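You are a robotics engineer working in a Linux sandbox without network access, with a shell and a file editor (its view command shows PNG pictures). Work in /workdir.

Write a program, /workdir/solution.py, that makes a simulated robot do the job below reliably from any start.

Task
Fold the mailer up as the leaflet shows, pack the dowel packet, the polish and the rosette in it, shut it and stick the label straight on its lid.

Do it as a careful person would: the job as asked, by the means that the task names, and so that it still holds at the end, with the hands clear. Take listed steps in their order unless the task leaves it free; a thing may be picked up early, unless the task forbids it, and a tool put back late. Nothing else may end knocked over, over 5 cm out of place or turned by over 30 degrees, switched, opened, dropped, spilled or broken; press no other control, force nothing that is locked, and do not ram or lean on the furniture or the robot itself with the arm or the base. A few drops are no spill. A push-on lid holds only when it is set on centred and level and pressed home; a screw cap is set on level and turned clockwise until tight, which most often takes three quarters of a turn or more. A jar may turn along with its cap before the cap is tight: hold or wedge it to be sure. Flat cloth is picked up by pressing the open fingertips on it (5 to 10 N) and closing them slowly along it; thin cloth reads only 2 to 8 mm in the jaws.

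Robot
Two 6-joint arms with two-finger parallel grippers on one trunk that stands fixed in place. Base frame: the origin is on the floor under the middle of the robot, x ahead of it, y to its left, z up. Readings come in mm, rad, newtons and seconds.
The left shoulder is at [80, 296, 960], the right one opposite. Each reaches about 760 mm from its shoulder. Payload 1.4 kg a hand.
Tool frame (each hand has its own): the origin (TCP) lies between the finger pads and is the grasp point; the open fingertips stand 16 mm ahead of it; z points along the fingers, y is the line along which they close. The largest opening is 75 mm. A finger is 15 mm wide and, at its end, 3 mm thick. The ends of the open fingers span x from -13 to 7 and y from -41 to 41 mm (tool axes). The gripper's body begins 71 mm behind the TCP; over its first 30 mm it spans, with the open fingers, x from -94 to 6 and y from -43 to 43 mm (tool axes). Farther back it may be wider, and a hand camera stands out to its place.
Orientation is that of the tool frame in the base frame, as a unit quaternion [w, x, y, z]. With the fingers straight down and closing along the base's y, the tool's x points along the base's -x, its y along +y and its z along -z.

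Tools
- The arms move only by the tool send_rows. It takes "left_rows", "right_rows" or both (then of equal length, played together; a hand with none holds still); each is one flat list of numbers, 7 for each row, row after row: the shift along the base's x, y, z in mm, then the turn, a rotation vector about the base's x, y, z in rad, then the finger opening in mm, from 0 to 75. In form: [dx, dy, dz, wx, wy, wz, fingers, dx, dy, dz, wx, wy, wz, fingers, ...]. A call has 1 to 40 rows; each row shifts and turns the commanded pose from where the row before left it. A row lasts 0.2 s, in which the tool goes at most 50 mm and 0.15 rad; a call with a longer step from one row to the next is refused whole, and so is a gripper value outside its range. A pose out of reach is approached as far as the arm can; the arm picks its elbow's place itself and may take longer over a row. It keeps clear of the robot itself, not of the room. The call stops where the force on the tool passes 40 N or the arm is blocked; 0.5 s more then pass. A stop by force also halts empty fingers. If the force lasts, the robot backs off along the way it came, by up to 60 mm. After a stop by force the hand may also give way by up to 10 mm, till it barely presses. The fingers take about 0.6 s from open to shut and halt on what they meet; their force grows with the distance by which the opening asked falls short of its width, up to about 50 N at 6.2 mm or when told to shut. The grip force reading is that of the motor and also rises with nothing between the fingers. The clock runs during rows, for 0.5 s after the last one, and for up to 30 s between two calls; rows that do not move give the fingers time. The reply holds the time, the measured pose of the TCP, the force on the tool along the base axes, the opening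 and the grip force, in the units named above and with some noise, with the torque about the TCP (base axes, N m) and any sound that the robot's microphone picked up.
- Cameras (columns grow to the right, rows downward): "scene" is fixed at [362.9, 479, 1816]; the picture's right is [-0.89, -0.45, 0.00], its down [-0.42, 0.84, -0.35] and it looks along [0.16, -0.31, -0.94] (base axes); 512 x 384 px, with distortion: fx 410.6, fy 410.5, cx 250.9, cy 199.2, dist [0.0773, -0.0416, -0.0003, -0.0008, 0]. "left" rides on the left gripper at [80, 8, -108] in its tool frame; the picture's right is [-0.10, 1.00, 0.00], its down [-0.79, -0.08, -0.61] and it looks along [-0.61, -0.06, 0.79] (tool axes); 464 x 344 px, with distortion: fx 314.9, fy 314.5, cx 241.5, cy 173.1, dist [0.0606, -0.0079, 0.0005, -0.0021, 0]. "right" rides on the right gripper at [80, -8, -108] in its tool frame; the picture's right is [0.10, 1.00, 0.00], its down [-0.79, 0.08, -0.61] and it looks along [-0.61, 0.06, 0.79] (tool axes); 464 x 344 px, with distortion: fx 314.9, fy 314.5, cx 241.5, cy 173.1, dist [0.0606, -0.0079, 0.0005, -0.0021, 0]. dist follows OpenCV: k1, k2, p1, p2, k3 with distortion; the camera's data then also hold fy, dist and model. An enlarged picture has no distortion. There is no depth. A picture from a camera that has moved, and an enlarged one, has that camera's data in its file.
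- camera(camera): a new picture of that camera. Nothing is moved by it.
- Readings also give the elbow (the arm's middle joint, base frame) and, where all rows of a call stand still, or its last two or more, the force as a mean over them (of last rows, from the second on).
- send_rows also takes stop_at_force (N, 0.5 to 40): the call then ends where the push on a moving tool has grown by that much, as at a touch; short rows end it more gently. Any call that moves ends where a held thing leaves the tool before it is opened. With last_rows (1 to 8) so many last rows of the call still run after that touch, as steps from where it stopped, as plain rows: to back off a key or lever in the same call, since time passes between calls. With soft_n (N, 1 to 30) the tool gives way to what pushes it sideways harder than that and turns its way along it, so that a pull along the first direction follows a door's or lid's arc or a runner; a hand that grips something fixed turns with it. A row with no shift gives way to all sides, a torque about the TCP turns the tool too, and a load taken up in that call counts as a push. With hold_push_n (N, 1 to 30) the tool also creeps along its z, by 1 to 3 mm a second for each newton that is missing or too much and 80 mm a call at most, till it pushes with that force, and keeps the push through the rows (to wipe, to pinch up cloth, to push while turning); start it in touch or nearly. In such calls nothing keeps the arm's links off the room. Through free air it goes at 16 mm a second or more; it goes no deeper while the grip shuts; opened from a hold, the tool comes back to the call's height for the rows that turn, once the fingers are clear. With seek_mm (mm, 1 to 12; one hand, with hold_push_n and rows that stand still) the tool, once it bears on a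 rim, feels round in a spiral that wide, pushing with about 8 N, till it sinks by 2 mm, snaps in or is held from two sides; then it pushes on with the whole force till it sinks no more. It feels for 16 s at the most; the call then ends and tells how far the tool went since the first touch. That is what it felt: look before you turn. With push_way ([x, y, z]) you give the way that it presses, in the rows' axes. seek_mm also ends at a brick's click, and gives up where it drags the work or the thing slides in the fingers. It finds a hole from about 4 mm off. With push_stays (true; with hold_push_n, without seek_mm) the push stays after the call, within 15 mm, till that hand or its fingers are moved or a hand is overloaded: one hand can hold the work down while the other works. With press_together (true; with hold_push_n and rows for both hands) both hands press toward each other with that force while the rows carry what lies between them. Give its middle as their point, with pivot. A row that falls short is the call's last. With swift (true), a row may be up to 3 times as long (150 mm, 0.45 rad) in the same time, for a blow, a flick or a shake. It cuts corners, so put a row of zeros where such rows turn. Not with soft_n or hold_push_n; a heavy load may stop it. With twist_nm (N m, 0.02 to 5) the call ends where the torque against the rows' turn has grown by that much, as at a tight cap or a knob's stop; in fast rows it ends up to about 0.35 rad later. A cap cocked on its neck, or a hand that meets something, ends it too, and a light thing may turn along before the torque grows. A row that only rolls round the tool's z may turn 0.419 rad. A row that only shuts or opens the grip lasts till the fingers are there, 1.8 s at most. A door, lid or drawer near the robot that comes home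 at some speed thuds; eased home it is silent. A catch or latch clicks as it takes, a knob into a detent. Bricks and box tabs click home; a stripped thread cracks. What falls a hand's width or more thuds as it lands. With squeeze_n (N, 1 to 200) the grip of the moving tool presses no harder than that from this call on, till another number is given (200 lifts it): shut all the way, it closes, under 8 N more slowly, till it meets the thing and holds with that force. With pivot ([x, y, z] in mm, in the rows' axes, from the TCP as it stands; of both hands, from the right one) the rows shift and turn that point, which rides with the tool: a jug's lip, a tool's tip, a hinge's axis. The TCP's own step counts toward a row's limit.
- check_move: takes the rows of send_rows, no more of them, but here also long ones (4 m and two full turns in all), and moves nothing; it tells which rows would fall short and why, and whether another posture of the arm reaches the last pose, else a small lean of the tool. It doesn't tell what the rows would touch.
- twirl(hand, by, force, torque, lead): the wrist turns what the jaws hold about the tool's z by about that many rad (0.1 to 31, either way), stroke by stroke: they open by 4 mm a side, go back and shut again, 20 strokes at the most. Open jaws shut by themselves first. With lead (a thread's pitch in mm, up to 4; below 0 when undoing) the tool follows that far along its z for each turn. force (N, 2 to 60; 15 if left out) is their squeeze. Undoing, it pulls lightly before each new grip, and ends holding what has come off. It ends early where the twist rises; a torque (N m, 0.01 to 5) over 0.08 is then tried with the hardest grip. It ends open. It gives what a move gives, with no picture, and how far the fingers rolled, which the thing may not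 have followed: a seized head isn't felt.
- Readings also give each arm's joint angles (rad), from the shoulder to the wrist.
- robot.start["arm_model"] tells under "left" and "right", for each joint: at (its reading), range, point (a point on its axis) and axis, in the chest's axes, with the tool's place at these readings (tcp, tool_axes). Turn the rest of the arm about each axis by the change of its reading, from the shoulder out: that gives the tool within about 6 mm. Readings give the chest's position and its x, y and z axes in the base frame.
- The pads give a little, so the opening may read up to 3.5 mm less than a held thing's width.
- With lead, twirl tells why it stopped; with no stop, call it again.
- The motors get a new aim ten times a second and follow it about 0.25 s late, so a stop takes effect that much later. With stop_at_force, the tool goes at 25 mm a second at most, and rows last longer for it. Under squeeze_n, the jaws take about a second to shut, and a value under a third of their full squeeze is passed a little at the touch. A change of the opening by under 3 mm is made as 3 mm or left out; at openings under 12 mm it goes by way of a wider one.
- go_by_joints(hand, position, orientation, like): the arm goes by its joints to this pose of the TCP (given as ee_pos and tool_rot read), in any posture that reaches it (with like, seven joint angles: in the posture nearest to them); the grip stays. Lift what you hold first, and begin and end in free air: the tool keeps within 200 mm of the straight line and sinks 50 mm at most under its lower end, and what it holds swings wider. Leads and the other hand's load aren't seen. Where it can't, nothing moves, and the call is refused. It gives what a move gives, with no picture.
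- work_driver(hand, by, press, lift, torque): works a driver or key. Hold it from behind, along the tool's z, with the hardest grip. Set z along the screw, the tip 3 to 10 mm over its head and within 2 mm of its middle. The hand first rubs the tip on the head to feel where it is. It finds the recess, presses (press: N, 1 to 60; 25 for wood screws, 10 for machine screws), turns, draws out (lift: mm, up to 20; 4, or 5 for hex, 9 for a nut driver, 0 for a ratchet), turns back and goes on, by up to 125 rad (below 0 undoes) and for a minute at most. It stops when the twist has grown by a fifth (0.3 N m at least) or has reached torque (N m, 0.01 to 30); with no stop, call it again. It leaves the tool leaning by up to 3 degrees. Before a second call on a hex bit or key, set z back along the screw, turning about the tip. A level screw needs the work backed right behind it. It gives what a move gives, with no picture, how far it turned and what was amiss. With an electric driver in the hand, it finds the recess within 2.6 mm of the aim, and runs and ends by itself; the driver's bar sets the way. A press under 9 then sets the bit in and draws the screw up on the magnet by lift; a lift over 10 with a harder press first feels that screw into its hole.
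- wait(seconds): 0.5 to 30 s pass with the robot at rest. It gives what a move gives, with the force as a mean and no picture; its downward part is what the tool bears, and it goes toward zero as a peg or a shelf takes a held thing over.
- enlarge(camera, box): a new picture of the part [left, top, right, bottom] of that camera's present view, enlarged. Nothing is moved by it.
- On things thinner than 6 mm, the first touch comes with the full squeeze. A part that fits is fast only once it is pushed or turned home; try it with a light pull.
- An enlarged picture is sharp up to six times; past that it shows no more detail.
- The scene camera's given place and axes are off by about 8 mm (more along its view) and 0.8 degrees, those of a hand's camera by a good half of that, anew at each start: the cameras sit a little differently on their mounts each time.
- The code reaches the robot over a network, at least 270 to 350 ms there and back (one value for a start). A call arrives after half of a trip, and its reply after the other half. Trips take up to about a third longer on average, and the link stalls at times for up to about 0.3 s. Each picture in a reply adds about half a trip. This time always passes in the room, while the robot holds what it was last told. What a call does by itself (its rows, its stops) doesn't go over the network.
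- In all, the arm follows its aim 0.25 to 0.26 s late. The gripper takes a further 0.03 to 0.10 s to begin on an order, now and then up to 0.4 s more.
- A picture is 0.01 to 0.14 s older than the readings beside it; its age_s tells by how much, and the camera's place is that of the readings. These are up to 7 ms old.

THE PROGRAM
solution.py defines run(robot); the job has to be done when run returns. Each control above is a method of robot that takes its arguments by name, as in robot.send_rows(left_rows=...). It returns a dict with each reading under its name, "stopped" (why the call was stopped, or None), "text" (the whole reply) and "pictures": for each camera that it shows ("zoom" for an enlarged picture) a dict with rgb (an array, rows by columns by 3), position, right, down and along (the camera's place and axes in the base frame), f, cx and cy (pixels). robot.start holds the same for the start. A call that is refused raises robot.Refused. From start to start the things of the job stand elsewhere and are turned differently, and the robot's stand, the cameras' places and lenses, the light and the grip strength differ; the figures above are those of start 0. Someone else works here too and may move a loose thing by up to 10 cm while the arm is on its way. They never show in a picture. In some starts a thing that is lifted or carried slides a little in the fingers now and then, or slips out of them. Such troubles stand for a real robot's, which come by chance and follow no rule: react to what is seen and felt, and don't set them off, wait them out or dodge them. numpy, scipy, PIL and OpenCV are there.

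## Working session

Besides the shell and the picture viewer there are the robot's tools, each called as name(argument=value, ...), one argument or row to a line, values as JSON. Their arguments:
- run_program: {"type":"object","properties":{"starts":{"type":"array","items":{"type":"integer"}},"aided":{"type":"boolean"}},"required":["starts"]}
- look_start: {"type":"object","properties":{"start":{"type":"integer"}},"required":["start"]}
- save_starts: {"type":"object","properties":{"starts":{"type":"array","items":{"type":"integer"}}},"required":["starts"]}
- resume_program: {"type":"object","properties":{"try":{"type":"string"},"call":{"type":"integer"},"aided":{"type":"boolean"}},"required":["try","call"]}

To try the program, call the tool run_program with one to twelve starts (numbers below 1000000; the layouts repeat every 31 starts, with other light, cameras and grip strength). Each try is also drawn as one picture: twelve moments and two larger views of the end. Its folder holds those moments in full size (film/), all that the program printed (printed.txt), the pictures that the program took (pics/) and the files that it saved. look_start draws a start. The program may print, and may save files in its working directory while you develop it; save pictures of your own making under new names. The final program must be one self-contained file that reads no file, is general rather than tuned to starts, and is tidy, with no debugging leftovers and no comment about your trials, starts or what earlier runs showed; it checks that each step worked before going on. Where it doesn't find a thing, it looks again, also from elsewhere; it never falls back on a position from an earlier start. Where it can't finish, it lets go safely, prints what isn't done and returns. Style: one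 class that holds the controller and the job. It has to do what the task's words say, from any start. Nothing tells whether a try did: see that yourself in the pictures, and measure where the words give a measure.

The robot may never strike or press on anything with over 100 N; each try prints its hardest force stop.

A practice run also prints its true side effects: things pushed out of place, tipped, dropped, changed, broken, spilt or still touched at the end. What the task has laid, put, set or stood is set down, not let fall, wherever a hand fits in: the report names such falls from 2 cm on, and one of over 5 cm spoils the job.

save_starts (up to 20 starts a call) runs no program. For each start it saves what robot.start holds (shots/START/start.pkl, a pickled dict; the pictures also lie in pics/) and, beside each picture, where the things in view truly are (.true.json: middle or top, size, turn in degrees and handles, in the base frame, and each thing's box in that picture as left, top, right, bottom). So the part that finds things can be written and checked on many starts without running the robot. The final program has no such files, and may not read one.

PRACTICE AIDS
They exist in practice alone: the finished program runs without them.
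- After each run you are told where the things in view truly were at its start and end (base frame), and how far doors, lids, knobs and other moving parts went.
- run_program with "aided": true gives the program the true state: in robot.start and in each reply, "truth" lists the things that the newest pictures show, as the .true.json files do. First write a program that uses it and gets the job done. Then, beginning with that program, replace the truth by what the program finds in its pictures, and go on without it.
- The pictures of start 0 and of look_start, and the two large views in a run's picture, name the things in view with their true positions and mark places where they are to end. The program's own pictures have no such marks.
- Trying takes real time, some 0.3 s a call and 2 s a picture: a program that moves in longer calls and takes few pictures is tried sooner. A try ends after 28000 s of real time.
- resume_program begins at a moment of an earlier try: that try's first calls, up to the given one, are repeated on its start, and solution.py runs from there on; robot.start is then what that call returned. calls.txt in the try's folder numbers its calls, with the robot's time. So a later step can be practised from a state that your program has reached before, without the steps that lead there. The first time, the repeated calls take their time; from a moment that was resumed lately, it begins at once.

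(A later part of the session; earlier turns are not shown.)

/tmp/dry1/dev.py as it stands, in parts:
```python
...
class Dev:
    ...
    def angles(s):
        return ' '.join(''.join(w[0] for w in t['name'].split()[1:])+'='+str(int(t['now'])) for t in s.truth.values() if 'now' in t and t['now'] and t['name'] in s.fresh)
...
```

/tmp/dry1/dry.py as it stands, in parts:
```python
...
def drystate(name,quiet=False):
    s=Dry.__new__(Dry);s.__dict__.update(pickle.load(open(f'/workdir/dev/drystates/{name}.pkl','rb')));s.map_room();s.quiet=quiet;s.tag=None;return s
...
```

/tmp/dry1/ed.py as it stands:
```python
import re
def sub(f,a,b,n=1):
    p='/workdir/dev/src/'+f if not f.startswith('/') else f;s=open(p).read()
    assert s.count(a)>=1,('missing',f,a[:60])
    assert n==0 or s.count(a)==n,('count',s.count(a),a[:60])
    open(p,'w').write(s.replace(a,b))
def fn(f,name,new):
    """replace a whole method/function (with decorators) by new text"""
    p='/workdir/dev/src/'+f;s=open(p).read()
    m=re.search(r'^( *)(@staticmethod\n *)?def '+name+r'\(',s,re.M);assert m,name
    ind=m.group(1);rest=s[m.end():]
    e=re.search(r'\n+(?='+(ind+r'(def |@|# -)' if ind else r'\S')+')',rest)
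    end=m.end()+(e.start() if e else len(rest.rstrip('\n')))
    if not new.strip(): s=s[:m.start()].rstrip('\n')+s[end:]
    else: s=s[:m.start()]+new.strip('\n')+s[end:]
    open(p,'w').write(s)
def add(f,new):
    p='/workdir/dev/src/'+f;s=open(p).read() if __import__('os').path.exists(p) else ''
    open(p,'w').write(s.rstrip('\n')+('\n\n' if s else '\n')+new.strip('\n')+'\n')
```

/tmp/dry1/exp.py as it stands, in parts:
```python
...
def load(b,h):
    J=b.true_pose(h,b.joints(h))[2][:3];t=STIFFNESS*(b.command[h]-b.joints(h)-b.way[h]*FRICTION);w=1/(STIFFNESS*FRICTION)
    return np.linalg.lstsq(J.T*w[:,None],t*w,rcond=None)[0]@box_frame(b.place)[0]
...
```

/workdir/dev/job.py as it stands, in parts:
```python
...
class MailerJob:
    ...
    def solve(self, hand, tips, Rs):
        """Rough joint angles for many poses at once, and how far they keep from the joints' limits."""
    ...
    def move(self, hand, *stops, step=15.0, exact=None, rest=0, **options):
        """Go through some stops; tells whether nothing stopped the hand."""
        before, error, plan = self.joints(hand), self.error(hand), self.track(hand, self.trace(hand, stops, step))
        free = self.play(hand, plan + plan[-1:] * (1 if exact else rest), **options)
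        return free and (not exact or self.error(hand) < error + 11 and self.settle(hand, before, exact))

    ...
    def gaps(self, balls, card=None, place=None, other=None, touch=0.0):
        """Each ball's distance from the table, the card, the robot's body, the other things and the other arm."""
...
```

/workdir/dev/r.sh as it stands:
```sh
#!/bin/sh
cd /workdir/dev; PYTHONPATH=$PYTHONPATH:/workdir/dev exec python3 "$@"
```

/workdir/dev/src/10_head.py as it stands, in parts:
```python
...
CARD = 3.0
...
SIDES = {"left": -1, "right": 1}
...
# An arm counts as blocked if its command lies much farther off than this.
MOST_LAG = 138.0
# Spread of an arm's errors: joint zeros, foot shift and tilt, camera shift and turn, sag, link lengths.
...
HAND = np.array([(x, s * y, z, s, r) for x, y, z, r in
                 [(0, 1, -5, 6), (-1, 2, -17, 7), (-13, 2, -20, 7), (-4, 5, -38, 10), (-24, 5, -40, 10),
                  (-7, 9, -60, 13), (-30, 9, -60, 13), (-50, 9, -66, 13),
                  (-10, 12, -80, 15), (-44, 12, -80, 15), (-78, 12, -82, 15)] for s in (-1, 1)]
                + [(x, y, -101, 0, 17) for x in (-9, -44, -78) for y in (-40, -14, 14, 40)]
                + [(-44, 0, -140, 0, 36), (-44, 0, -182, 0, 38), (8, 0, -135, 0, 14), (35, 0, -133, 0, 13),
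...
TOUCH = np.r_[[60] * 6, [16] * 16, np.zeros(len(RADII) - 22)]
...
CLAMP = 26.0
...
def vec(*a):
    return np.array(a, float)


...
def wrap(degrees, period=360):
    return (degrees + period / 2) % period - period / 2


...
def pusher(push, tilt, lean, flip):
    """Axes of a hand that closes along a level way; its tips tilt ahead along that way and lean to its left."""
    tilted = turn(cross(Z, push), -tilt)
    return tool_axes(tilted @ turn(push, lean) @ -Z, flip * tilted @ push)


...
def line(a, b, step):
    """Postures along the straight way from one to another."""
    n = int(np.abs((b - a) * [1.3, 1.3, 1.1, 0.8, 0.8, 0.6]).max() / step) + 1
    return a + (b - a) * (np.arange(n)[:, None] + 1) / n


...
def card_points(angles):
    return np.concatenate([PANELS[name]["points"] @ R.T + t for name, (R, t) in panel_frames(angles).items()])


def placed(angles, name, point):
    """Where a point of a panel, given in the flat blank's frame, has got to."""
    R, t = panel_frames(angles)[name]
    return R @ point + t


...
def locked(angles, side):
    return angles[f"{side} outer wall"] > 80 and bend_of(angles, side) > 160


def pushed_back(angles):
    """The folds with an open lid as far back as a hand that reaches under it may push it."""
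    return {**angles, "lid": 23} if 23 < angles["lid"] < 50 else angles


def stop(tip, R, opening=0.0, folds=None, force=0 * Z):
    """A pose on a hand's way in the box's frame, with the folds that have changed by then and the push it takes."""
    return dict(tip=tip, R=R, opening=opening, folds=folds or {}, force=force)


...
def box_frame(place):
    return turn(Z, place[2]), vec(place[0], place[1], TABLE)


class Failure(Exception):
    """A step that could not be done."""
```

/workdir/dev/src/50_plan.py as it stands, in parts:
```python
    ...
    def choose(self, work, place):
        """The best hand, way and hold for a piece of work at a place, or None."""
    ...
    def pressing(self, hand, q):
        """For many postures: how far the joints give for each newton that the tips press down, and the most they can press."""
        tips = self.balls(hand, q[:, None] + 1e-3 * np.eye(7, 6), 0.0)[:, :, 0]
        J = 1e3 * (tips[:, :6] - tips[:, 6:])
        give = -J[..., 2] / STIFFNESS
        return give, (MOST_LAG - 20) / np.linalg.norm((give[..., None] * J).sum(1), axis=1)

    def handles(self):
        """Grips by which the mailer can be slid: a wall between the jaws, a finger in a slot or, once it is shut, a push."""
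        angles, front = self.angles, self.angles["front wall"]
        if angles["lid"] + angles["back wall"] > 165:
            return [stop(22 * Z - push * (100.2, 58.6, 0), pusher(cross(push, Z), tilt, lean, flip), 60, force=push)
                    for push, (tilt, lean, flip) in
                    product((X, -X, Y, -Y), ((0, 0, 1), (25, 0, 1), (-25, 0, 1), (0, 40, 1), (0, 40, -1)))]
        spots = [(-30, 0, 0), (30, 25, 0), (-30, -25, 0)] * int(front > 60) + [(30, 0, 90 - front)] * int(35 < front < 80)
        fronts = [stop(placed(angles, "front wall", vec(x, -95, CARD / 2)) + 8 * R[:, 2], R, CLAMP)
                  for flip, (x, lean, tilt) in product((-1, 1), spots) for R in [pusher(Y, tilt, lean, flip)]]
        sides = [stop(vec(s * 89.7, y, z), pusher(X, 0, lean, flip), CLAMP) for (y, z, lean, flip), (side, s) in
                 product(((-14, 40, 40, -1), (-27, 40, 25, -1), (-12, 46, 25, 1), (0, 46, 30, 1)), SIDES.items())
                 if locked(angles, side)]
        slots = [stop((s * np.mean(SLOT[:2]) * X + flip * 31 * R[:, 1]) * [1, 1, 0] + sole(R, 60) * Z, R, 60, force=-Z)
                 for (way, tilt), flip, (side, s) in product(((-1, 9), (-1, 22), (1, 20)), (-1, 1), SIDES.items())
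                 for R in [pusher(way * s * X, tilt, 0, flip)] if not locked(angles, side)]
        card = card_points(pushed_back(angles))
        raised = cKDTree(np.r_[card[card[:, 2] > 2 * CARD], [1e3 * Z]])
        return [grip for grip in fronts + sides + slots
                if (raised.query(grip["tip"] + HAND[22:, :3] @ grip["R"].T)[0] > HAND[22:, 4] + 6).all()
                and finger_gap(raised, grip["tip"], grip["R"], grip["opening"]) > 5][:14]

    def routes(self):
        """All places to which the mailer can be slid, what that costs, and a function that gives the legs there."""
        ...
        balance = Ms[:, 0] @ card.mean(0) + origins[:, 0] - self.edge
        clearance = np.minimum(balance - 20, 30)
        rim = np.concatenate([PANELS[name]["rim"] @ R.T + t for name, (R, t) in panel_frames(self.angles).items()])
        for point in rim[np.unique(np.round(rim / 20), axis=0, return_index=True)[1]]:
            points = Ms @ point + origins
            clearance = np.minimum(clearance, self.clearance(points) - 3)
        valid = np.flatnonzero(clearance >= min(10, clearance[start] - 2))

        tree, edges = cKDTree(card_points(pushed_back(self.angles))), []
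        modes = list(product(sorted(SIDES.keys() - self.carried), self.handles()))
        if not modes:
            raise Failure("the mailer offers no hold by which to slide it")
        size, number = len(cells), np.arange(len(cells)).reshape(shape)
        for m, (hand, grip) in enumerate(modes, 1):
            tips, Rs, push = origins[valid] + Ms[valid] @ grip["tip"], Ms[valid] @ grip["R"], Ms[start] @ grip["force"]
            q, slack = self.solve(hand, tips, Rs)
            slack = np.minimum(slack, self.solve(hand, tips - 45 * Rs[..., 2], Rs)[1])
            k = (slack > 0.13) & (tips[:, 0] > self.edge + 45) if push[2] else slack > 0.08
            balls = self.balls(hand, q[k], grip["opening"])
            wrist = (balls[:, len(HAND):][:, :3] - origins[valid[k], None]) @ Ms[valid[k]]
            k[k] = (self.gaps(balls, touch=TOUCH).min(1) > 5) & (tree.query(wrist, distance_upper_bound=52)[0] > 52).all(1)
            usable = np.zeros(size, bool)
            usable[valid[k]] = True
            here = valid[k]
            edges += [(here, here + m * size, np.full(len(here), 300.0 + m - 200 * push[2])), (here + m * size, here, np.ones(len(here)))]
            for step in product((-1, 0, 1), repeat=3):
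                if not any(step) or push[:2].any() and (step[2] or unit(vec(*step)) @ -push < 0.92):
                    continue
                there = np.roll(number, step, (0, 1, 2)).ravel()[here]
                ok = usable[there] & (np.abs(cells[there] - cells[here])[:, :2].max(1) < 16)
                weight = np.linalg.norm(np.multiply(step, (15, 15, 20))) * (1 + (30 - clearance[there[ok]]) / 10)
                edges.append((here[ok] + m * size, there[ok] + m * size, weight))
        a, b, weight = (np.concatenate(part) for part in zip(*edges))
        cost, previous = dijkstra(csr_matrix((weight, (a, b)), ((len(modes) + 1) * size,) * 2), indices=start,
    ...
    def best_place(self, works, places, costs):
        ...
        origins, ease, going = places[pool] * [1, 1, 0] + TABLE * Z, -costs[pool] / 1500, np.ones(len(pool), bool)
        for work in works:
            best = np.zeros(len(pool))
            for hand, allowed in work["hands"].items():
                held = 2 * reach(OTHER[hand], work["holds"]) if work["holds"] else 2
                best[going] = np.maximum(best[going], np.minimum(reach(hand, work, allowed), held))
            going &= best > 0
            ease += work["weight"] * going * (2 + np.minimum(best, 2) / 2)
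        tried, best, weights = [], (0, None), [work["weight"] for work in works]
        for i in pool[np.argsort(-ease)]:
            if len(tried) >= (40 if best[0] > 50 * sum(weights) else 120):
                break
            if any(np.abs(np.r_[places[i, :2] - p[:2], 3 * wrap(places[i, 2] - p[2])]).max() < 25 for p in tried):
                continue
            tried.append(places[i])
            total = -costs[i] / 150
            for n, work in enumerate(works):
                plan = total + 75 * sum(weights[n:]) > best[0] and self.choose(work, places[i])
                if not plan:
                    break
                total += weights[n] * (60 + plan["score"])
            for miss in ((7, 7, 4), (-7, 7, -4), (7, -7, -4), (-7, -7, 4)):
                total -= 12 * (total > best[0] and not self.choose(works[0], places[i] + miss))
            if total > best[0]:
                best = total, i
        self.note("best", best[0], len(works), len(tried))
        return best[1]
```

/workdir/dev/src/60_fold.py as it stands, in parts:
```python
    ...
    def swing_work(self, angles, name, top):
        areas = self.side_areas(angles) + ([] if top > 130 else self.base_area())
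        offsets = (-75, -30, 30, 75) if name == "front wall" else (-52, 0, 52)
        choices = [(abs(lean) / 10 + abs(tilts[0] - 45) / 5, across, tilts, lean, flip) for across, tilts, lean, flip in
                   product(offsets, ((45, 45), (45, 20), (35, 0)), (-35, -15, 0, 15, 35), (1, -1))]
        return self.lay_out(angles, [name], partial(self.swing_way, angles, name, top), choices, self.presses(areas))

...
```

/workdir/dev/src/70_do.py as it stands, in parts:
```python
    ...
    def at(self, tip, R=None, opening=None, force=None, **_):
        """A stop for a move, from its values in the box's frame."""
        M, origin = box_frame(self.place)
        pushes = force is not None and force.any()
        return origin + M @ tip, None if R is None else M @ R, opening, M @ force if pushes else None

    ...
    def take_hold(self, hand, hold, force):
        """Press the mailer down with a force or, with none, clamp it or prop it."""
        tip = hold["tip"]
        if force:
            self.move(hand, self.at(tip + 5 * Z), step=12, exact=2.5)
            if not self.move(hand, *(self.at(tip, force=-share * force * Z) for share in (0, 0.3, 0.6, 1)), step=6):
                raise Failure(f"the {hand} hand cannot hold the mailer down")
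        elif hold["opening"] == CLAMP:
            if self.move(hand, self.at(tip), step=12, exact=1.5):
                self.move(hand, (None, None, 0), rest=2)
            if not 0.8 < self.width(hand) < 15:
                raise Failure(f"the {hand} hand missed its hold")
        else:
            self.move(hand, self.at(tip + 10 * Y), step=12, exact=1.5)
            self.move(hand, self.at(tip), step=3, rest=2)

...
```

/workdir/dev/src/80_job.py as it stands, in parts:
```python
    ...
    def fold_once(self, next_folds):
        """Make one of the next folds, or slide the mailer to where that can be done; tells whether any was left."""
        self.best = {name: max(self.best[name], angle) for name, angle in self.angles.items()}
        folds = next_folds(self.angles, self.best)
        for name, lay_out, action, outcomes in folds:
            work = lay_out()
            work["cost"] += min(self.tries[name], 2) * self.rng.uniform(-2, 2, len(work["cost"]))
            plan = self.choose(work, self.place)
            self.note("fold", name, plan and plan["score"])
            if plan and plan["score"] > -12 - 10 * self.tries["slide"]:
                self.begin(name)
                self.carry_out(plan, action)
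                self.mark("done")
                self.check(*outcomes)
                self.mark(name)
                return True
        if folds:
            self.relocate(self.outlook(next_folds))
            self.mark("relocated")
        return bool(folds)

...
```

```bash
cd /workdir/dev; cat > /tmp/p1.py <<'E'
from ed import *
sub('10_head.py','MOST_LAG = 138.0','MOST_LAG = 134.0')
sub('50_plan.py','(MOST_LAG - 20) /','(MOST_LAG - 24) /')
sub('70_do.py','''            self.move(hand, self.at(tip + 5 * Z), step=12, exact=2.5)
            if not self.move(hand, *(self.at(tip, force=-share * force * Z) for share in (0, 0.3, 0.6, 1)), step=6):
                raise Failure(f"the {hand} hand cannot hold the mailer down")
''','''            for most in (force, 0.75 * force, 0.6 * force):
                self.move(hand, self.at(tip + 5 * Z), step=12, exact=2.5)
                if self.move(hand, *(self.at(tip, force=-share * most * Z) for share in (0, 0.3, 0.6, 1)), step=6):
                    return
            raise Failure(f"the {hand} hand cannot hold the mailer down")
''')
sub('70_do.py','''        elif hold["opening"] == CLAMP:
            if self.move(hand, self.at(tip), step=12, exact=1.5):''','''        if hold["opening"] == CLAMP:
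            if self.move(hand, self.at(tip), step=12, exact=1.5):''')
sub('60_fold.py','else (-52, 0, 52)','else (-64, -30, 30, 64)')
sub('50_plan.py','''        spots = [(-30, 0, 0), (30, 25, 0), (-30, -25, 0)] * int(front > 60) + [(30, 0, 90 - front)] * int(35 < front < 80)
        fronts = [stop(placed(angles, "front wall", vec(x, -95, CARD / 2)) + 8 * R[:, 2], R, CLAMP)
                  for flip, (x, lean, tilt) in product((-1, 1), spots) for R in [pusher(Y, tilt, lean, flip)]]
''','''        tilts = [0] * int(front > 60) + [90 - front] * int(35 < front < 70)
        fronts = [stop(placed(angles, "front wall", vec(x, -95, CARD / 2)) + 8 * R[:, 2], R, CLAMP)
                  for tilt, flip, (x, lean) in product(tilts, (-1, 1), ((-30, 0), (30, 25), (-30, -25), (30, 45), (-30, -45)))
                  for R in [pusher(Y, tilt, lean, flip)]]
        slope = sum(angles[name] for name in ("back wall", "lid", "tuck"))
        tucks = [stop(placed(angles, "tuck", vec(-lean / 2, 236, CARD / 2)), pusher(Y, slope - 90, lean, flip), 48)
                 for lean, flip in product((0, 30, -30, 55, -55), (-1, 1))
                 if 55 < slope < 135 and not any(locked(angles, side) for side in SIDES)]
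''')
sub('50_plan.py','''in fronts + sides + slots
''','''in fronts + sides + tucks + slots
''')
sub('50_plan.py','''grip["opening"]) > 5][:14]''','''grip["opening"]) > 5]''')
sub('50_plan.py','''        tree, edges = cKDTree(card_points(pushed_back(self.angles))), []
        modes = list(product(sorted(SIDES.keys() - self.carried), self.handles()))
        if not modes:
            raise Failure("the mailer offers no hold by which to slide it")
        size, number = len(cells), np.arange(len(cells)).reshape(shape)
        for m, (hand, grip) in enumerate(modes, 1):
            tips, Rs, push = origins[valid] + Ms[valid] @ grip["tip"], Ms[valid] @ grip["R"], Ms[start] @ grip["force"]
            q, slack = self.solve(hand, tips, Rs)
            slack = np.minimum(slack, self.solve(hand, tips - 45 * Rs[..., 2], Rs)[1])
            k = (slack > 0.13) & (tips[:, 0] > self.edge + 45) if push[2] else slack > 0.08
            balls = self.balls(hand, q[k], grip["opening"])
            wrist = (balls[:, len(HAND):][:, :3] - origins[valid[k], None]) @ Ms[valid[k]]
            k[k] = (self.gaps(balls, touch=TOUCH).min(1) > 5) & (tree.query(wrist, distance_upper_bound=52)[0] > 52).all(1)
            usable = np.zeros(size, bool)
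            usable[valid[k]] = True
            here = valid[k]
            edges += [(here, here + m * size, np.full(len(here), 300.0 + m - 200 * push[2])), (here + m * size, here, np.ones(len(here)))]
''','''        def within_reach(hand, grip, some):
            tips, Rs = origins[some] + Ms[some] @ grip["tip"], Ms[some] @ grip["R"]
            q, slack = self.solve(hand, tips, Rs)
            slack = np.minimum(slack, self.solve(hand, tips - 45 * Rs[..., 2], Rs)[1])
            k = (slack > 0.13) & (tips[:, 0] > self.edge + 45) if grip["force"][2] else slack > 0.08
            balls, some = self.balls(hand, q[k], grip["opening"]), some[k]
            wrist = (balls[:, len(HAND):][:, :3] - origins[some, None]) @ Ms[some]
            return some[(self.gaps(balls, touch=TOUCH).min(1) > 5) & (tree.query(wrist, distance_upper_bound=52)[0] > 52).all(1)]

        tree, edges, grips = cKDTree(card_points(pushed_back(self.angles))), [], self.handles()
        modes = [(hand, grips[i]) for i in self.rng.permutation(len(grips)) for hand in sorted(SIDES.keys() - self.carried)]
        modes = sorted(modes, key=lambda mode: -len(within_reach(*mode, np.array([start]))))[:28]
        if not modes:
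            raise Failure("the mailer offers no hold by which to slide it")
        size, number = len(cells), np.arange(len(cells)).reshape(shape)
        for m, (hand, grip) in enumerate(modes, 1):
            here, push = within_reach(hand, grip, valid), Ms[start] @ grip["force"]
            usable, taking = np.isin(number.ravel(), here), 300 - 200 * push[2] + grip["tip"][2] / 2 + 60 * grip["R"][2, 2]
            edges += [(here, here + m * size, np.full(len(here), taking)), (here + m * size, here, np.ones(len(here)))]
''')
sub('50_plan.py','''        tried, best, weights = [], (0, None), [work["weight"] for work in works]
        for i in pool[np.argsort(-ease)]:
            if len(tried) >= (40 if best[0] > 50 * sum(weights) else 120):
''','''        tried, best, weights = [], (-np.inf, None), [work["weight"] * (1 if n else 3) for n, work in enumerate(works)]
        for i in pool[np.argsort(-ease)]:
            if len(tried) >= (40 if best[0] > 9 * sum(weights) else 120):
''')
sub('50_plan.py','''                plan = total + 75 * sum(weights[n:]) > best[0] and self.choose(work, places[i])
                if not plan:
                    break
                total += weights[n] * (60 + plan["score"])
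            for miss in ((7, 7, 4), (-7, 7, -4), (7, -7, -4), (-7, -7, 4)):
                total -= 12 * (total > best[0] and not self.choose(works[0], places[i] + miss))
''','''                plan = total + 14 * sum(weights[n:]) > best[0] and self.choose(work, places[i])
                worth = 10 + min(plan["score"], 8) / 2 + min(plan["score"], 0) if plan else -np.inf
                if n and worth < 1:
                    break
                total += weights[n] * worth
            for miss in ((7, 7, 4), (-7, 7, -4), (7, -7, -4), (-7, -7, 4)):
                total -= 5 * (total > best[0] and not self.choose(works[0], places[i] + miss))
''')
sub('80_job.py','plan["score"] > -12 - 10 * self.tries["slide"]','plan["score"] > -6 - 8 * self.tries["slide"]')
E
python3 /tmp/p1.py && sh build.sh; cat dry.py; cat bgdry.sh; sed -n 215,355p src/60_fold.py
```

```text
"""kinematic dry run"""
from off import *
class Dry(MailerJob):
    def __init__(s,b,quiet=True):
        s.__dict__.update(b.__dict__);s.__dict__.pop('note',0);s.quiet=quiet;s.rows=0;s.legs=0;s.w={h:0. for h in SIDES};s.lines=[]
    def note(s,*a):
        if not s.quiet: print('   ',*map(fmt,a),flush=True)
    say=note
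    def mark(s,a=''):s.marked=a
    def st(s,*a):pass
    def watch(s):pass
    def closeup(s,*a):pass
    def peek(s,*a):pass
    def joints(s,h): return s.aim[h] if h in s.aim else super().joints(h)
    def links(s,h): return s.joints(h)
    def width(s,h): return 13.4 if 16<s.grip[h]<19 else max(s.grip[h],2.)
    def play(s,h,p,**k):
        s.grip[h]=p[-1][1];s.command[h]=p[-1][0];s.rows+=len(p)+5
        return True
    def learn_friction(s,*a):pass
    def look(s,*a):return dict(at=1e3*Z)
    def zoom(s,*a):pass
    def refine(s,*a):pass
    def find_slot(s,h,tip):
        s.move(h,s.at(tip));return 0*Z
    def locate(s,*a):return True
    def look_round(s):pass
    def check_unmoved(s):pass
    def search(s,h,find,near):
        return MailerJob.search(s,h,lambda p:1,near) and s.label
    def find_things(s,p):return {k:{"match":1,**v} for k,v in s.things.items()}
    def find_label(s,*a):return None
    def held_label(s,*a):return ()
    def label_on_lid(s):s.check();return LABEL_SPOT,0
    def where(s,e): return [f.name for f in traceback.extract_tb(e.__traceback__)][1:]
    def wedged(s,h,p,f):return p,f["tuck"]
    def holding(s,*a):return s.grip['right']<1
    truth={}
    def check(s,*a):
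        s.park(*SIDES);s.angles={**s.angles,**(a[0] if a else {})}
    def slide(s,*a): s.legs+=1;super().slide(*a)
    def carry_out(s,plan,action):
        s.lines.append(f"{plan['hand'][0]} {plan['score']:.0f}");super().carry_out(plan,action)
def dump(b,tag):
    if getattr(b,'tag',None) is not None:
        os.makedirs('/workdir/dev/drystates',exist_ok=True);pickle.dump({k:v for k,v in b.__dict__.items() if k not in('robot','f','room','note')},open(f'/workdir/dev/drystates/{b.tag}_{tag}.pkl','wb'))
def drystate(name,quiet=False):
    s=Dry.__new__(Dry);s.__dict__.update(pickle.load(open(f'/workdir/dev/drystates/{name}.pkl','rb')));s.map_room();s.quiet=quiet;s.tag=None;return s
def whole(b,first=1,last=99):
    t=time.time()
    try:
        for name,step in list(b.steps().items())[first:last]:
            more=True
            while more:
                legs=b.legs;n=len(b.lines);b.marked=''
                more=step()
                if len(b.lines)>n: print(f'  {short(b.marked)}:{b.lines[-1]}',end='',flush=True)
                elif b.tries['slide']: print(f' @{b.legs-legs}{b.place.round().astype(int).tolist()}',end='',flush=True)
                if b.tries['slide']>3: raise Failure('slides')
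            print(f' <{short(name)}>',end='',flush=True);dump(b,short(name))
    except Failure as e:
        print(' FAIL',e,traceback.format_exc() if not b.quiet else b.where(e),end='');dump(b,'fail')
    print(f'  | {b.rows*.2:.0f}s cpu {time.time()-t:.0f}')
if __name__=='__main__':
    for a in sys.argv[1:]:
        print(a,end=' ')
        if ':' in a: r,n=a.split(':');whole(Dry(loadstate(r,int(n)),quiet=False))
        else: b=Dry(world(int(a)));b.tag=a;whole(b)
#!/bin/sh
# background dry run on a copy
rm -rf /tmp/dry1; mkdir /tmp/dry1; cp /workdir/dev/*.py /tmp/dry1; cd /tmp/dry1
OMP_NUM_THREADS=1 OPENBLAS_NUM_THREADS=1 nohup nice -n 15 python3 dry.py "$@" > /tmp/dry1/out.txt 2>&1 &
            outside = way[0]["tip"] - 10 * unit(way[0]["force"])
            return [stop(outside + back * (Z - 0.4 * R[:, 2]), R) for back in (35, 0)] + way

        choices = [(abs(lean) / 10 + abs(across) / 20 + abs(tilt - 35) / 4, across, tilt, lean, flip) for across, tilt, lean, flip in
                   product((-30, 0, 30), (20, 28, 35, 45), (-30, -15, 0, 15, 30), (1, -1))]
        return self.lay_out(angles, ["tuck"], script, choices, self.clamps(lid=panel_frames(angles)["lid"]))

    def enter_work(self, angles):
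        """With the mailer propped, the fingers straddle the tuck's crease, squeeze it past the front wall and press the lid home."""
        lid, tuck = angles["lid"], angles["tuck"]
        seat = np.clip(lid + 12, 40, 50)
        # The lid's and the tuck's angles, the front pad's distance from their crease, the tilt, the jaws' slack, the push.
        marks = [(lid, tuck, 29.5, 0, 2, 0, 0), ((lid + seat) / 2, tuck + 31, 33, 0, 5.3, 1.1, -2.1),
                 (seat + 4, 65, 38.5, 2, 0.4, -0.6, -1.2), (seat + 5.5, 108, 33.5, seat - 2, 3.8, 1.8, -1.2),
                 *((angle, 108, 33.5, angle - 1.5, 3.8, 1.9, -1.4) for angle in (seat / 2 + 32, 60, 71))]

        def script(across, least, most, lean, flip):
            way, corner = [], -7 * abs(sin(lean))
            for *folds, reach, tilt, slack, ahead, up in marks:
                folds, R = dict(zip(("lid", "tuck"), folds)), pusher(Y, np.clip(tilt, least, most), lean, flip)
                frames, closing = panel_frames({**angles, **folds}), flip * R[:, 1]
                (top, on_top), (front, on_front) = frames["lid"], frames["tuck"]
                pad = front @ vec(across, 204 + reach, 0) + on_front
                opening = min((on_top - pad) @ top[:, 2] / (closing @ top[:, 2]) + slack, 73)
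                way.append(stop(pad + opening / 2 * closing + corner * R[:, 2], R, opening, folds, vec(0, ahead, up)))
            back = (pad + opening * closing - on_top) @ top
            for *folds, tilt, opening, share in [(74, 102, 50, 38, 0.5), (77, 100, 38, 44, 1), (84, 95, 28, 52, 1),
                                                 (91, 90, 25, 52, 1)]:
                folds, R = dict(zip(("lid", "tuck"), folds)), pusher(Y, tilt, lean, flip)
                tip = placed({**angles, **folds}, "lid", back + share * (vec(across, 184, 0) - back))
                way.append(stop(tip + R @ vec(0, -flip * opening / 2, corner), R, opening, folds, vec(0, -0.6, -3)))
            return [stop(way[0]["tip"] + height * Z, pusher(Y, max(tilt, least), lean, flip), way[0]["opening"])
                    for height, tilt in ((45, 12), (18, 0))] + way

        choices = [(lean ** 2 / 40 + least / 2 + (70 - most) / 2, 0, least, most, lean, flip)
                   for least, most, lean, flip in product((0, 10), (70, 62, 55), (-20, -10, 0, 10, 20), (1, -1))]
        return self.lay_out(angles, ["lid", "front wall"], script, choices, self.props())

    def home_work(self, angles):
        """Both fingertips press the lid home near its front edge."""
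        def script(across, tilt, flip):
            R, way = pusher(X, 0, tilt, flip), []
            for angle, push in zip(np.linspace(angles["lid"] - 2, 91, 5), (0, 3, 4, 4, 6)):
                tip = placed({**angles, "lid": angle}, "lid", vec(across, 184, 0)) + sole(R) * Z
                way.append(stop(tip, R, 28, {"lid": angle}, -push * Z))
            return [stop(way[0]["tip"] + height * Z, R, 28) for height in (45, 10)] + way

        choices = [(abs(tilt) / 10 + abs(across) / 10, across, tilt, flip)
                   for across, tilt, flip in product((-25, 0, 25), range(-45, 46, 15), (1, -1))]
        return self.lay_out(angles, ["lid"], script, choices)

    def grips(self, name):
        """Headings and leans in which the right hand can take a thing off the table, with their room to spare."""
        thing, (length, width, _) = self.things[name], THINGS[name]
        found = np.array(list(product(thing["yaw"] + np.arange(0, 360, 90 if width else 15), range(10, 61, 5))))
        tips, Rs = (np.array(part) for part in zip(*(grip_pose(thing["middle"] * [1, 1, 0] + TABLE * Z, *grip) for grip in found)))
        q, slack = self.solve("right", np.stack([tips, tips + 70 * Z], 1), Rs[:, None])
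        self.map_room(without=name)
        gaps = self.gaps(self.balls("right", q, 72.0), *self.surroundings("right")[:2]) + 9 * (np.arange(len(RADII)) < 6)
        self.map_room()
        spare = np.minimum(gaps.min((1, 2)), 60 * slack.min(1) - 3)
        return found[spare > 2], np.minimum(spare[spare > 2], 10)

    def pack_work(self, angles, name):
        """The right hand, leaning away from the lid, sets a thing down in the tray, clear of what is packed."""
        (length, width, height), (grips, spare), rng = THINGS[name], self.grips(name), np.random.default_rng(2)
        if not len(grips):
            raise Failure(f"the {name} is out of reach")
        card, packed = cKDTree(card_points(angles)), cKDTree(np.concatenate([[1e3 * Z], *self.packed.values()]))

        def script(x, y, heading, lean, grip, yaw):
            tip, R = grip_pose(vec(x, y, CARD + 1 + length / 2 * abs(sin(lean - grip[1]))), heading, lean)
            opening = (length if abs(cos(yaw - heading)) > 0.5 or not width else width) + 9
            return [stop(tip + share * (Z - lean / 90 * Y), R, opening) for share in (95, 65, 40, 20, 0)]

        choices = []
        for n in rng.integers(len(grips), size=1500):
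            x, y, heading, lean = rng.normal((*SPOTS[name], 0, grips[n, 1]), (6, 5, 12 if width else 20, 8))
            settings = x, y, heading, lean, grips[n], heading + self.things[name]["yaw"] - grips[n, 0]
            way, body = script(*settings), block((x, y), THINGS[name], settings[-1]) + (CARD - TABLE) * Z
            balls = np.array([s["tip"] + (HAND[:, :3] + np.outer(HAND[:, 3], Y) * s["opening"] / 2) @ s["R"].T for s in way])
            over_floor = balls[..., 2] > 15
            gap = min((card.query(balls)[0] - HAND[:, 4])[over_floor].min(), (packed.query(balls)[0] - HAND[:, 4]).min() + 3,
                      packed.query(body)[0].min(), *(np.r_[70, 49] - body[:, :2].max(0)), *(body[:, :2].min(0) + [70, 46]))
            if gap > 0 and abs(lean - grips[n, 1]) < 16:
                choices.append((20 - 2 * min(gap, 6) - spare[n] / 2 + abs(lean - grips[n, 1]) / 5
                                + np.hypot(*(vec(x, y) - SPOTS[name])) / 4 - 5, *settings))
        if not choices:
            raise Failure(f"there is no room for the {name}")
        return dict(self.lay_out(angles, ["base"], script, sorted(choices, key=lambda choice: choice[0])[:120]), hands={"right": True})

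    def peel_way(self, tilt, lean, flip):
        """The fingertips' places on their way round the label's free end and up off the feeder, and the hand's axes."""
        middle, yaw = self.label
        inward = -turn(Z, yaw) @ X
        marks = np.array([(-45, 45), (-30, 0), (0, 0), (3, 9), (9, 24), (15, 38), (21, 52), (21, 85)])
        return middle + (LABEL[1] / 2 - OVERHANG) * inward + marks @ [inward, Z], pusher(inward, tilt, lean, flip)

    @staticmethod
    def lay_way(side, grip, reach=OVERHANG, aside=0.0, skew=0.0):
        """The label's far edge goes onto the lid, the rest is lowered round that edge, and the open jaws draw back."""
        ahead, R = side * Y, pusher(side * Y, 52, grip[1] + skew, grip[2])
        far = LABEL_SPOT + LABEL[1] / 2 * ahead - aside * cross(Z, ahead)
        tips = [far + reach * (Z * sin(slope) - ahead * cos(slope)) + height * Z
                for slope, height in ((38, 60), (38, 22), (38, 0), (23, 0), (11, 0), (3, 0))]
        opened = tips[-1] + 8 * grip[2] * R[:, 1]
        return [stop(tip, R) for tip in tips] + [stop(opened - back * ahead + up * Z, R, 16)
                                                 for back, up in ((0, 0), (45, 4), (65, 45))]

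    def label_grips(self):
        """The grips in which a hand can take the label off its feeder: their drawbacks, their hands and their settings."""
        found = []
        for hand in SIDES:
            around = self.surroundings(hand)[:2]
            for grip in product((44, 52, 60, 68, 76), (-32, -20, -10, 0, 10, 20, 32), (1, -1)):
                q, slack = self.solve(hand, *self.peel_way(*grip))
                spare = min(self.gaps(self.balls(hand, q, 34.0), *around)[:, 22:].min(), 80 * slack.min() - 4, 10)
                if spare > 0:
                    found.append((10 - spare + abs(grip[0] - 52) / 4 + grip[1] ** 2 / 100, hand, grip))
        return found

    def label_work(self, angles, grips):
        """A hand lays the label on the lid, from the front or from behind, and the other presses on it."""
        if not grips:
            raise Failure("the label is out of reach")
        x, y, z = LABEL_SPOT
        choices = [(drawback, side, grip) for drawback, _, grip in grips for side in (1, -1)]
        hands = {hand: np.repeat([grip[1] == hand for grip in grips], 2) for _, hand, _ in grips}
        holds = self.presses([(x - 22, x + 22, y - 28, y + 28, 0)], z)
        return dict(self.lay_out(angles, ["base"], self.lay_way, choices, holds), hands=hands, unheld=5)

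    def dab_work(self, angles, middle):
        """Both fingertips press the label down, from one end to the other."""
        def script(side, lean, flip):
            R = pusher(X, 0, lean, flip)
            tips = [middle + side * y * Y + sole(R) * Z for y in (30, 10, -10, -30)]
            return [stop(tip, R, 28) for tip in (tips[0] + 45 * Z, *tips, tips[-1] + 45 * Z)]

        choices = [(abs(lean) / 10 + (side < 0), side, lean, flip)
                   for side, lean, flip in product((1, -1), range(-45, 46, 15), (1, -1))]
        return self.lay_out(angles, ["base"], script, choices)
```

```bash
cd /workdir/dev; (timeout 560 ./r.sh dry.py 4 > /tmp/d4.txt 2>&1 &) ; timeout 560 ./r.sh dry.py 29; sleep 1; cat /tmp/d4.txt
```

```text
29  @1[355, 272, -119]  ltfw:l -7 @1[355, 227, -51]  rtfw:r 2  ltl:l 10 @2[460, 242, -216]  rtbw:r -2 @2[490, 197, -21]  rtfw:r 7 @1[355, 302, 99]  titlbe:r 8  titlfe:r 8  titrbe:l 5  titrfe:l 6  stbwu:r 13  stfwu:l -4  ltlow:r 8 @1[415, 212, 271]  ctlow:l 9  ltrow:r 5  ctrow:r -3  rtlow:l 8  rtrow:r 8 <futt> @1[370, 182, 286] <ptdp> <ptp> <ptr>  ftt:r 12  ftlw:l 12  ftrw:r 10  ptti:r -2 <stm> @1[400, -118, 301] <ttl> <liotl>  :r 15 <pio>  | 2170s cpu 328
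4  @1[343, 209, -119]  ltfw:l 1 @1[358, 164, -51]  rtfw:r 9  ltl:l 12 FAIL there is no place at which the hands reach the mailer ['fold_once', 'relocate']  | 233s cpu 86
```

```bash
cd /workdir/dev; grep -n "def diag" -A22 off.py | head -70; cat > /tmp/x.py <<'E'
from dry import *
b=drystate('4_fail');print(b.edge,b.place,{k:v for k,v in b.angles.items() if v})
places,costs,fl=b.routes();print(len(places))
for y in range(-180,180,30):
    k=np.abs(wrap(places[:,2]-y))<15
    if k.any(): print(y,k.sum(),places[k,:2].min(0),places[k,:2].max(0))
print([(n,t['middle'].round()) for n,t in b.things.items()],b.label)
E
./r.sh /tmp/x.py
```

```text
23:def diag(b,w,place,room=None,top=3):
24-    M,o=box_frame(place)
25-    for hand in SIDES:
26-        q,sl=b.solve(hand,o+w['tip']@M.T,M@w['R']);balls=b.balls(hand,q,w['opening'])
27-        G=np.stack([b.gaps(balls[:,i],c,place,touch=TOUCH) for i,c in enumerate(w['cards'])],1)
28-        sp=np.minimum(G.min((1,2)),80*sl.min(1)-2.6)
29-        for i in np.argsort(-sp)[:top]:
30-            s_,k=np.unravel_index(G[i].argmin(),G[i].shape);lo,hi=b.chain[hand]['range'].T;j=sl[i].argmin()
31-            print(hand,i,w.get('settings',[0]*999)[i],'gap',G[i].min().round(1),'stop',s_,'ball',k,HAND[k].tolist() if k<len(HAND) else ARM[k-len(HAND)],'at',((balls[i,s_,k]-o)@M).round(),'slack',sl[i].min().round(2),'stop',j,'joint',np.minimum(q[i,j]-lo,hi-q[i,j]).argmin())
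32-        if w['holds']: print('  holds for',OTHER[hand],len(b.rate(OTHER[hand],w['holds'],place)[0]),'of',len(w['holds']['tip']))
33:def diag2(b,work,place,top=4):
34-    holds=work['holds'];M,origin=box_frame(place)
35-    for hand in SIDES:
36-        k,spare,balls=b.rate(hand,work,place)
37-        if not len(k): continue
38-        j,free,others=b.rate(OTHER[hand],holds,place)
39-        if not len(j): continue
40-        for i in np.argsort(-(np.minimum(spare,15)-work['cost'][k]))[:top]:
41-            path,radii=balls[i].reshape(-1,3),np.tile(RADII,len(balls[i]))
42-            D=(cdist(others[:,0].reshape(-1,3),path)-radii).reshape(len(j),len(RADII),-1)-RADII[None,:,None]
43-            ap=D.min((1,2));n=ap.argmax();a,c=np.unravel_index(D[n].argmin(),D[n].shape)
44-            press=needed_press(holds["tip"][j,0],holds["opening"][j,0],work['tip'][k[i]],work['force'][k[i]])
45-            print(hand,work['settings'][k[i]],'apart',ap[n].round(1),'holder ball',a,'worker stop,ball',divmod(c,len(RADII)),'press',press[n].round(1),press.min().round(1),holds['tip'][j[n],0].round(),holds['R'][j[n],0][:,2].round(2))
46-def overlay(b,pic,fit,i=0,k=2):
47-    im=cv2.resize(pic['rgb'][:,:,::-1],None,fx=k,fy=k,interpolation=cv2.INTER_CUBIC).copy();eye,R=fit['cameras'][i]
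48-    e=b.outline(pic,eye,R,panel_frames(fit['angles']));o,c=b.evidence(pic,e,2)
49-    for uv,kind,h in zip(e['uv'],e['kind'],c.max(1)):
50-        cv2.circle(im,tuple(int(v) for v in (uv+.5)*k),2,[(0,255,0),(255,255,0),(255,0,255)][kind] if h>1 else (0,0,255),-1)
51-    return im
251.49184260393548 [357.77105429 163.63602777 -51.35864836] {'front wall': 47.36, 'lid': 7}
404
-120 38 [327.77105429 178.63602777] [432.77105429 298.63602777]
-90 257 [297.77105429 118.63602777] [417.77105429 298.63602777]
-60 109 [312.77105429  73.63602777] [402.77105429 253.63602777]
[('dowel packet', array([ 423., -262.,  750.])), ('polish', array([ 312., -166.,  749.])), ('rosette', array([521., -19., 749.]))] (array([ 533., -146.,  815.]), -162.0)
```

```bash
cd /workdir/dev; cat > /tmp/x.py <<'E'
from dry import *
b=drystate('4_fail')
im=np.clip(b.room[:,:,int(10/8)]*3,0,255).astype(np.uint8)
im=cv2.cvtColor(cv2.resize(im,None,fx=5,fy=5,interpolation=cv2.INTER_NEAREST),cv2.COLOR_GRAY2BGR)
M,o=box_frame(b.place)
def px(p): return (np.array(p)[...,1::-1]-GRID[0,0,1::-1])/8*5
for u in px(card_points(b.angles)@M.T+o): cv2.circle(im,tuple(u.astype(int)),1,(0,0,255),-1)
for x in (182,b.edge,400,600): cv2.line(im,tuple(px([x,-680,0]).astype(int)),tuple(px([x,760,0]).astype(int)),(255,0,0))
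for y in (0,300): cv2.line(im,tuple(px([120,y,0]).astype(int)),tuple(px([1000,y,0]).astype(int)),(255,0,0))
cv2.imwrite('/workdir/pics/a.png',im[::-1,::-1])
E
./r.sh /tmp/x.py; ls /workdir/shots/4/pics /workdir/shots | head -50
```

```text
/workdir/shots:
0
1
10
11
12
13
14
15
16
17
18
19
2
20
21
22
23
24
25
26
27
28
29
3
30
4
5
6
7
8
9

/workdir/shots/4/pics:
000_left.json
000_left.png
000_left.true.json
000_right.json
000_right.png
000_right.true.json
000_scene.json
000_scene.png
000_scene.true.json
```

View /workdir/pics/a.png

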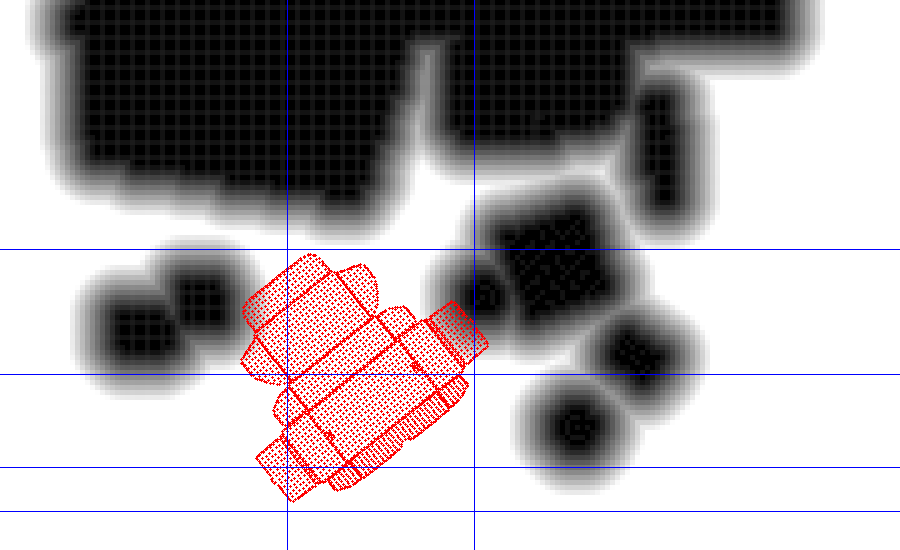

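```bash
cd /workdir/dev; python3 - <<'E'
import json,cv2
for t in json.load(open('/workdir/shots/4/pics/000_scene.true.json')):
    if not isinstance(t,dict): print(t);continue
    if 'mailer ' not in t['name']: print({k:t[k] for k in t if k in('name','centre','size','yaw','top')})
im=cv2.imread('/workdir/shots/4/pics/000_scene.png');cv2.imwrite('/workdir/pics/a.png',cv2.resize(im,None,fx=2,fy=2,interpolation=cv2.INTER_CUBIC))
E
cat src/40_find.py | sed -n 60,153p; sed -n 1,22p off.py
```

```text
time_s
things
        self.edge, self.end = GRID[0, 0, :2] + CELL * vec(front, end)

    def find_label(self, pic, height=FEEDER[2]):
        """The label's middle and the heading of its free end, where the barcode is; None if it is not in view."""
        light, red, yellow = self.tints(pic)
        paper = (light > 0.55) & (np.hypot(red, yellow) < 0.2) & (pic["hidden"] == 0)
        best = (12, None)
        for contour in blobs(paper):
            outline = on_plane(contour, pic, TABLE + height)[:, :2]
            corner = np.median(outline, 0) - 80
            sheet = filled((320, 320), np.clip(2 * (outline - corner), -9, 329)).astype(np.uint8)
            sheet = cv2.morphologyEx(sheet, cv2.MORPH_OPEN, disc(16))
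            if not sheet.any():
                continue
            points = hull(np.argwhere(sheet)[:, ::-1] / 2 + corner)
            middle, size, yaw = cv2.minAreaRect(points)
            misfit = np.linalg.norm(np.sort(size) - LABEL) + 50 * (1 - cv2.contourArea(points) / (np.prod(size) + 1))
            if misfit < best[0] and middle[0] > self.edge - 30:
                best = misfit, (vec(*middle, TABLE + height), yaw + 90 * (size[0] < size[1]))
        if best[1] is None:
            return None
        middle, yaw = best[1]
        strip = block(26 * X, (20, 36, 0))[:, :2]
        ends = [sample(light, project(np.c_[strip, 0 * strip[:, 0]] @ turn(Z, a).T + middle, pic)).mean()
                for a in (yaw, yaw + 180)]
        return middle, wrap(yaw + 180 * np.argmin(ends))

    def held_label(self, hand, side):
        """How far the held label's far edge lies ahead and to the left of the fingertips, and how far it is turned."""
        tip = self.pose(hand)[0]
        axes = box_frame(self.place)[0] @ tool_axes(vec(0, side * cos(43), -sin(43)), -side * X)
        pic = self.zoom(tip + 30 * axes[:, 2], 330)
        light, red, yellow = self.tints(pic)
        for contour in blobs((light > 0.55) & (np.hypot(red, yellow) < 0.2)):
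            sights, eye = rays(contour * 1.0, pic) @ axes, (pic["at"] - tip) @ axes
            _, left, ahead = (eye - sights * eye[0] / sights[:, :1]).T
            far = ahead > ahead.max() - 12
            middle = (left[far].max() + left[far].min()) / 2
            if abs(np.ptp(left[far]) - LABEL[0]) < 5 and abs(middle) < 25 and abs(ahead.max() - OVERHANG) < 18:
                edge = far & (np.abs(left - middle) < 24)
                slope, reach = np.polyfit(left[edge] - middle, ahead[edge], 1)
                skew = np.degrees(np.arctan(slope))
                self.note("held label", reach, middle, skew, np.ptp(left[far]))
                return *(turn(Z, skew) @ vec(reach, middle, 0))[:2], skew
        return OVERHANG, 0.0, 0.0

    def find_things(self, pic):
        """The things to pack that lie on the table in this picture, by their colours and outlines."""
        light, red, yellow = self.tints(pic)
        free = (pic["hidden"] == 0) & (self.card_mask(pic) == 0)
        found = {}
        for contour in blobs(((red + yellow > 0.16) | (light > 0.55)) & free):
            seen, inside = hull(contour), filled(light.shape, contour)
            middle = on_plane(np.argwhere(filled(light.shape, seen)).mean(0)[::-1], pic, TABLE + 9.5)
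            coloured = inside & (red + yellow > 0.16)
            if not (self.edge < middle[0] < 850 and middle[1] > self.end and coloured.sum() > 0.3 * inside.sum()):
                continue
            hue = np.degrees(np.arctan2(yellow[coloured].mean(), red[coloured].mean()))
            white = (inside & (light > 0.8) & (red + yellow < 0.35)).sum() / inside.sum()
            name = "polish" if hue < 25 else "dowel packet" if hue > 66 or white > 0.15 else "rosette"
            for yaw in range(0, 180, 3) if THINGS[name][1] else [0]:
                points = block(middle, THINGS[name], yaw)
                model = hull(project(points, pic))
                shared = cv2.intersectConvexConvex(seen, model)[0]
                match = shared / (cv2.contourArea(seen) + cv2.contourArea(model) - shared)
                if match > found.get(name, {}).get("match", 0.6):
                    found[name] = dict(match=match, middle=middle, yaw=yaw, points=points, hue=hue, white=white)
        return found

    def find_clutter(self, pic):
        """Points over all else that stands on the table; what is large may be as tall as its outline allows."""
        light, red, yellow = self.tints(pic)
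        known = self.card_mask(pic) | pic["hidden"]
        for points in [thing["points"] for thing in self.things.values()] + [self.feeder] * (len(self.feeder) > 0):
            known |= cv2.dilate(filled(known.shape, hull(project(points, pic))).astype(np.uint8), disc(3))
        mask = (((np.hypot(red, yellow) > 0.15) | (light > 0.5)) & (known == 0)).astype(np.uint8)
        mask = cv2.morphologyEx(cv2.morphologyEx(mask, cv2.MORPH_CLOSE, disc(2)), cv2.MORPH_OPEN, disc(1))
        view = (sample(mask, project(GRID, pic)) > 0) & (GRID[..., 0] > self.edge + 12) & (GRID[..., 1] > self.end + 12)
        points = [np.zeros((0, 3))]
        for contour in blobs(view):
            column = GRID[::3, ::3][cv2.dilate(filled(view.shape, contour).astype(np.uint8), disc(1))[::3, ::3] > 0]
            points += [column + 10 * Z, column + 25 * Z]
            for z in range(40, 400, 15) if len(column) > 80 else ():
                column = column[sample(cv2.dilate(mask, disc(3)), project(column + z * Z, pic), 1) > 0]
                points.append(column + z * Z)
        self.clutter = np.concatenate(points)
        self.map_room()

    def note_label(self, found):
        if found:
            middle, yaw = self.label = found
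            self.feeder = np.r_[block(middle - 43 * turn(Z, yaw) @ X, FEEDER, yaw),
                                block(middle, (*LABEL[::-1], 0), yaw) + FEEDER[2] * Z]
            self.map_room()
from wrap import *
class Fake:
    class Refused(Exception): pass
    def __init__(s,i): s.start=pickle.load(open(f'/workdir/shots/{i}/start.pkl','rb'))
    def camera(s,camera): return dict(pictures={camera:dict(s.start['pictures'][camera])})
    def enlarge(s,camera,box):
        p=dict(s.start['pictures'][camera]);p['rgb']=p['rgb'];return dict(pictures={'zoom':p})
def fake(i):
    b=MailerJob(Fake(i));T=json.load(open(glob.glob(f'/workdir/shots/{i}/pics/*scene*.true.json')[0]))
    return b,{t['name']:t for t in (T if isinstance(T,list) else T['things'])}
def sheet(ims,n,name='a'):
    ims=list(ims)
    while len(ims)%n: ims.append(ims[0]*0)
    cv2.imwrite(f'/workdir/pics/{name}.png',np.vstack([np.hstack(ims[i:i+n]) for i in range(0,len(ims),n)]))
LAY=pickle.load(open('/workdir/dev/layouts.pkl','rb'))
def world(i):
    b,T=fake(i);L=LAY[i];b.place=L['place'].copy();b.edge=L['edge'];b.end=L['end'];c=L['clutter'];b.clutter=c[(c[:,0]>b.edge+360)|((c[:,1]>380)&(c[:,2]<770)&(c[:,0]>b.edge+120))]
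    b.note=lambda *a:print('   ',*map(fmt,a))
    if 'label' in T: b.note_label((vec(*T['label']['centre']),T['label']['yaw']-90))
    else: b.note_label((vec(T['label feeder']['centre'][0]-43,T['label feeder']['centre'][1],815),180))
    b.things={n:dict(middle=vec(*T[n]['centre']),yaw=T[n]['yaw'],points=block(T[n]['centre'],THINGS[n],T[n]['yaw'])) for n in THINGS if n in T}
    b.map_room();return b
```

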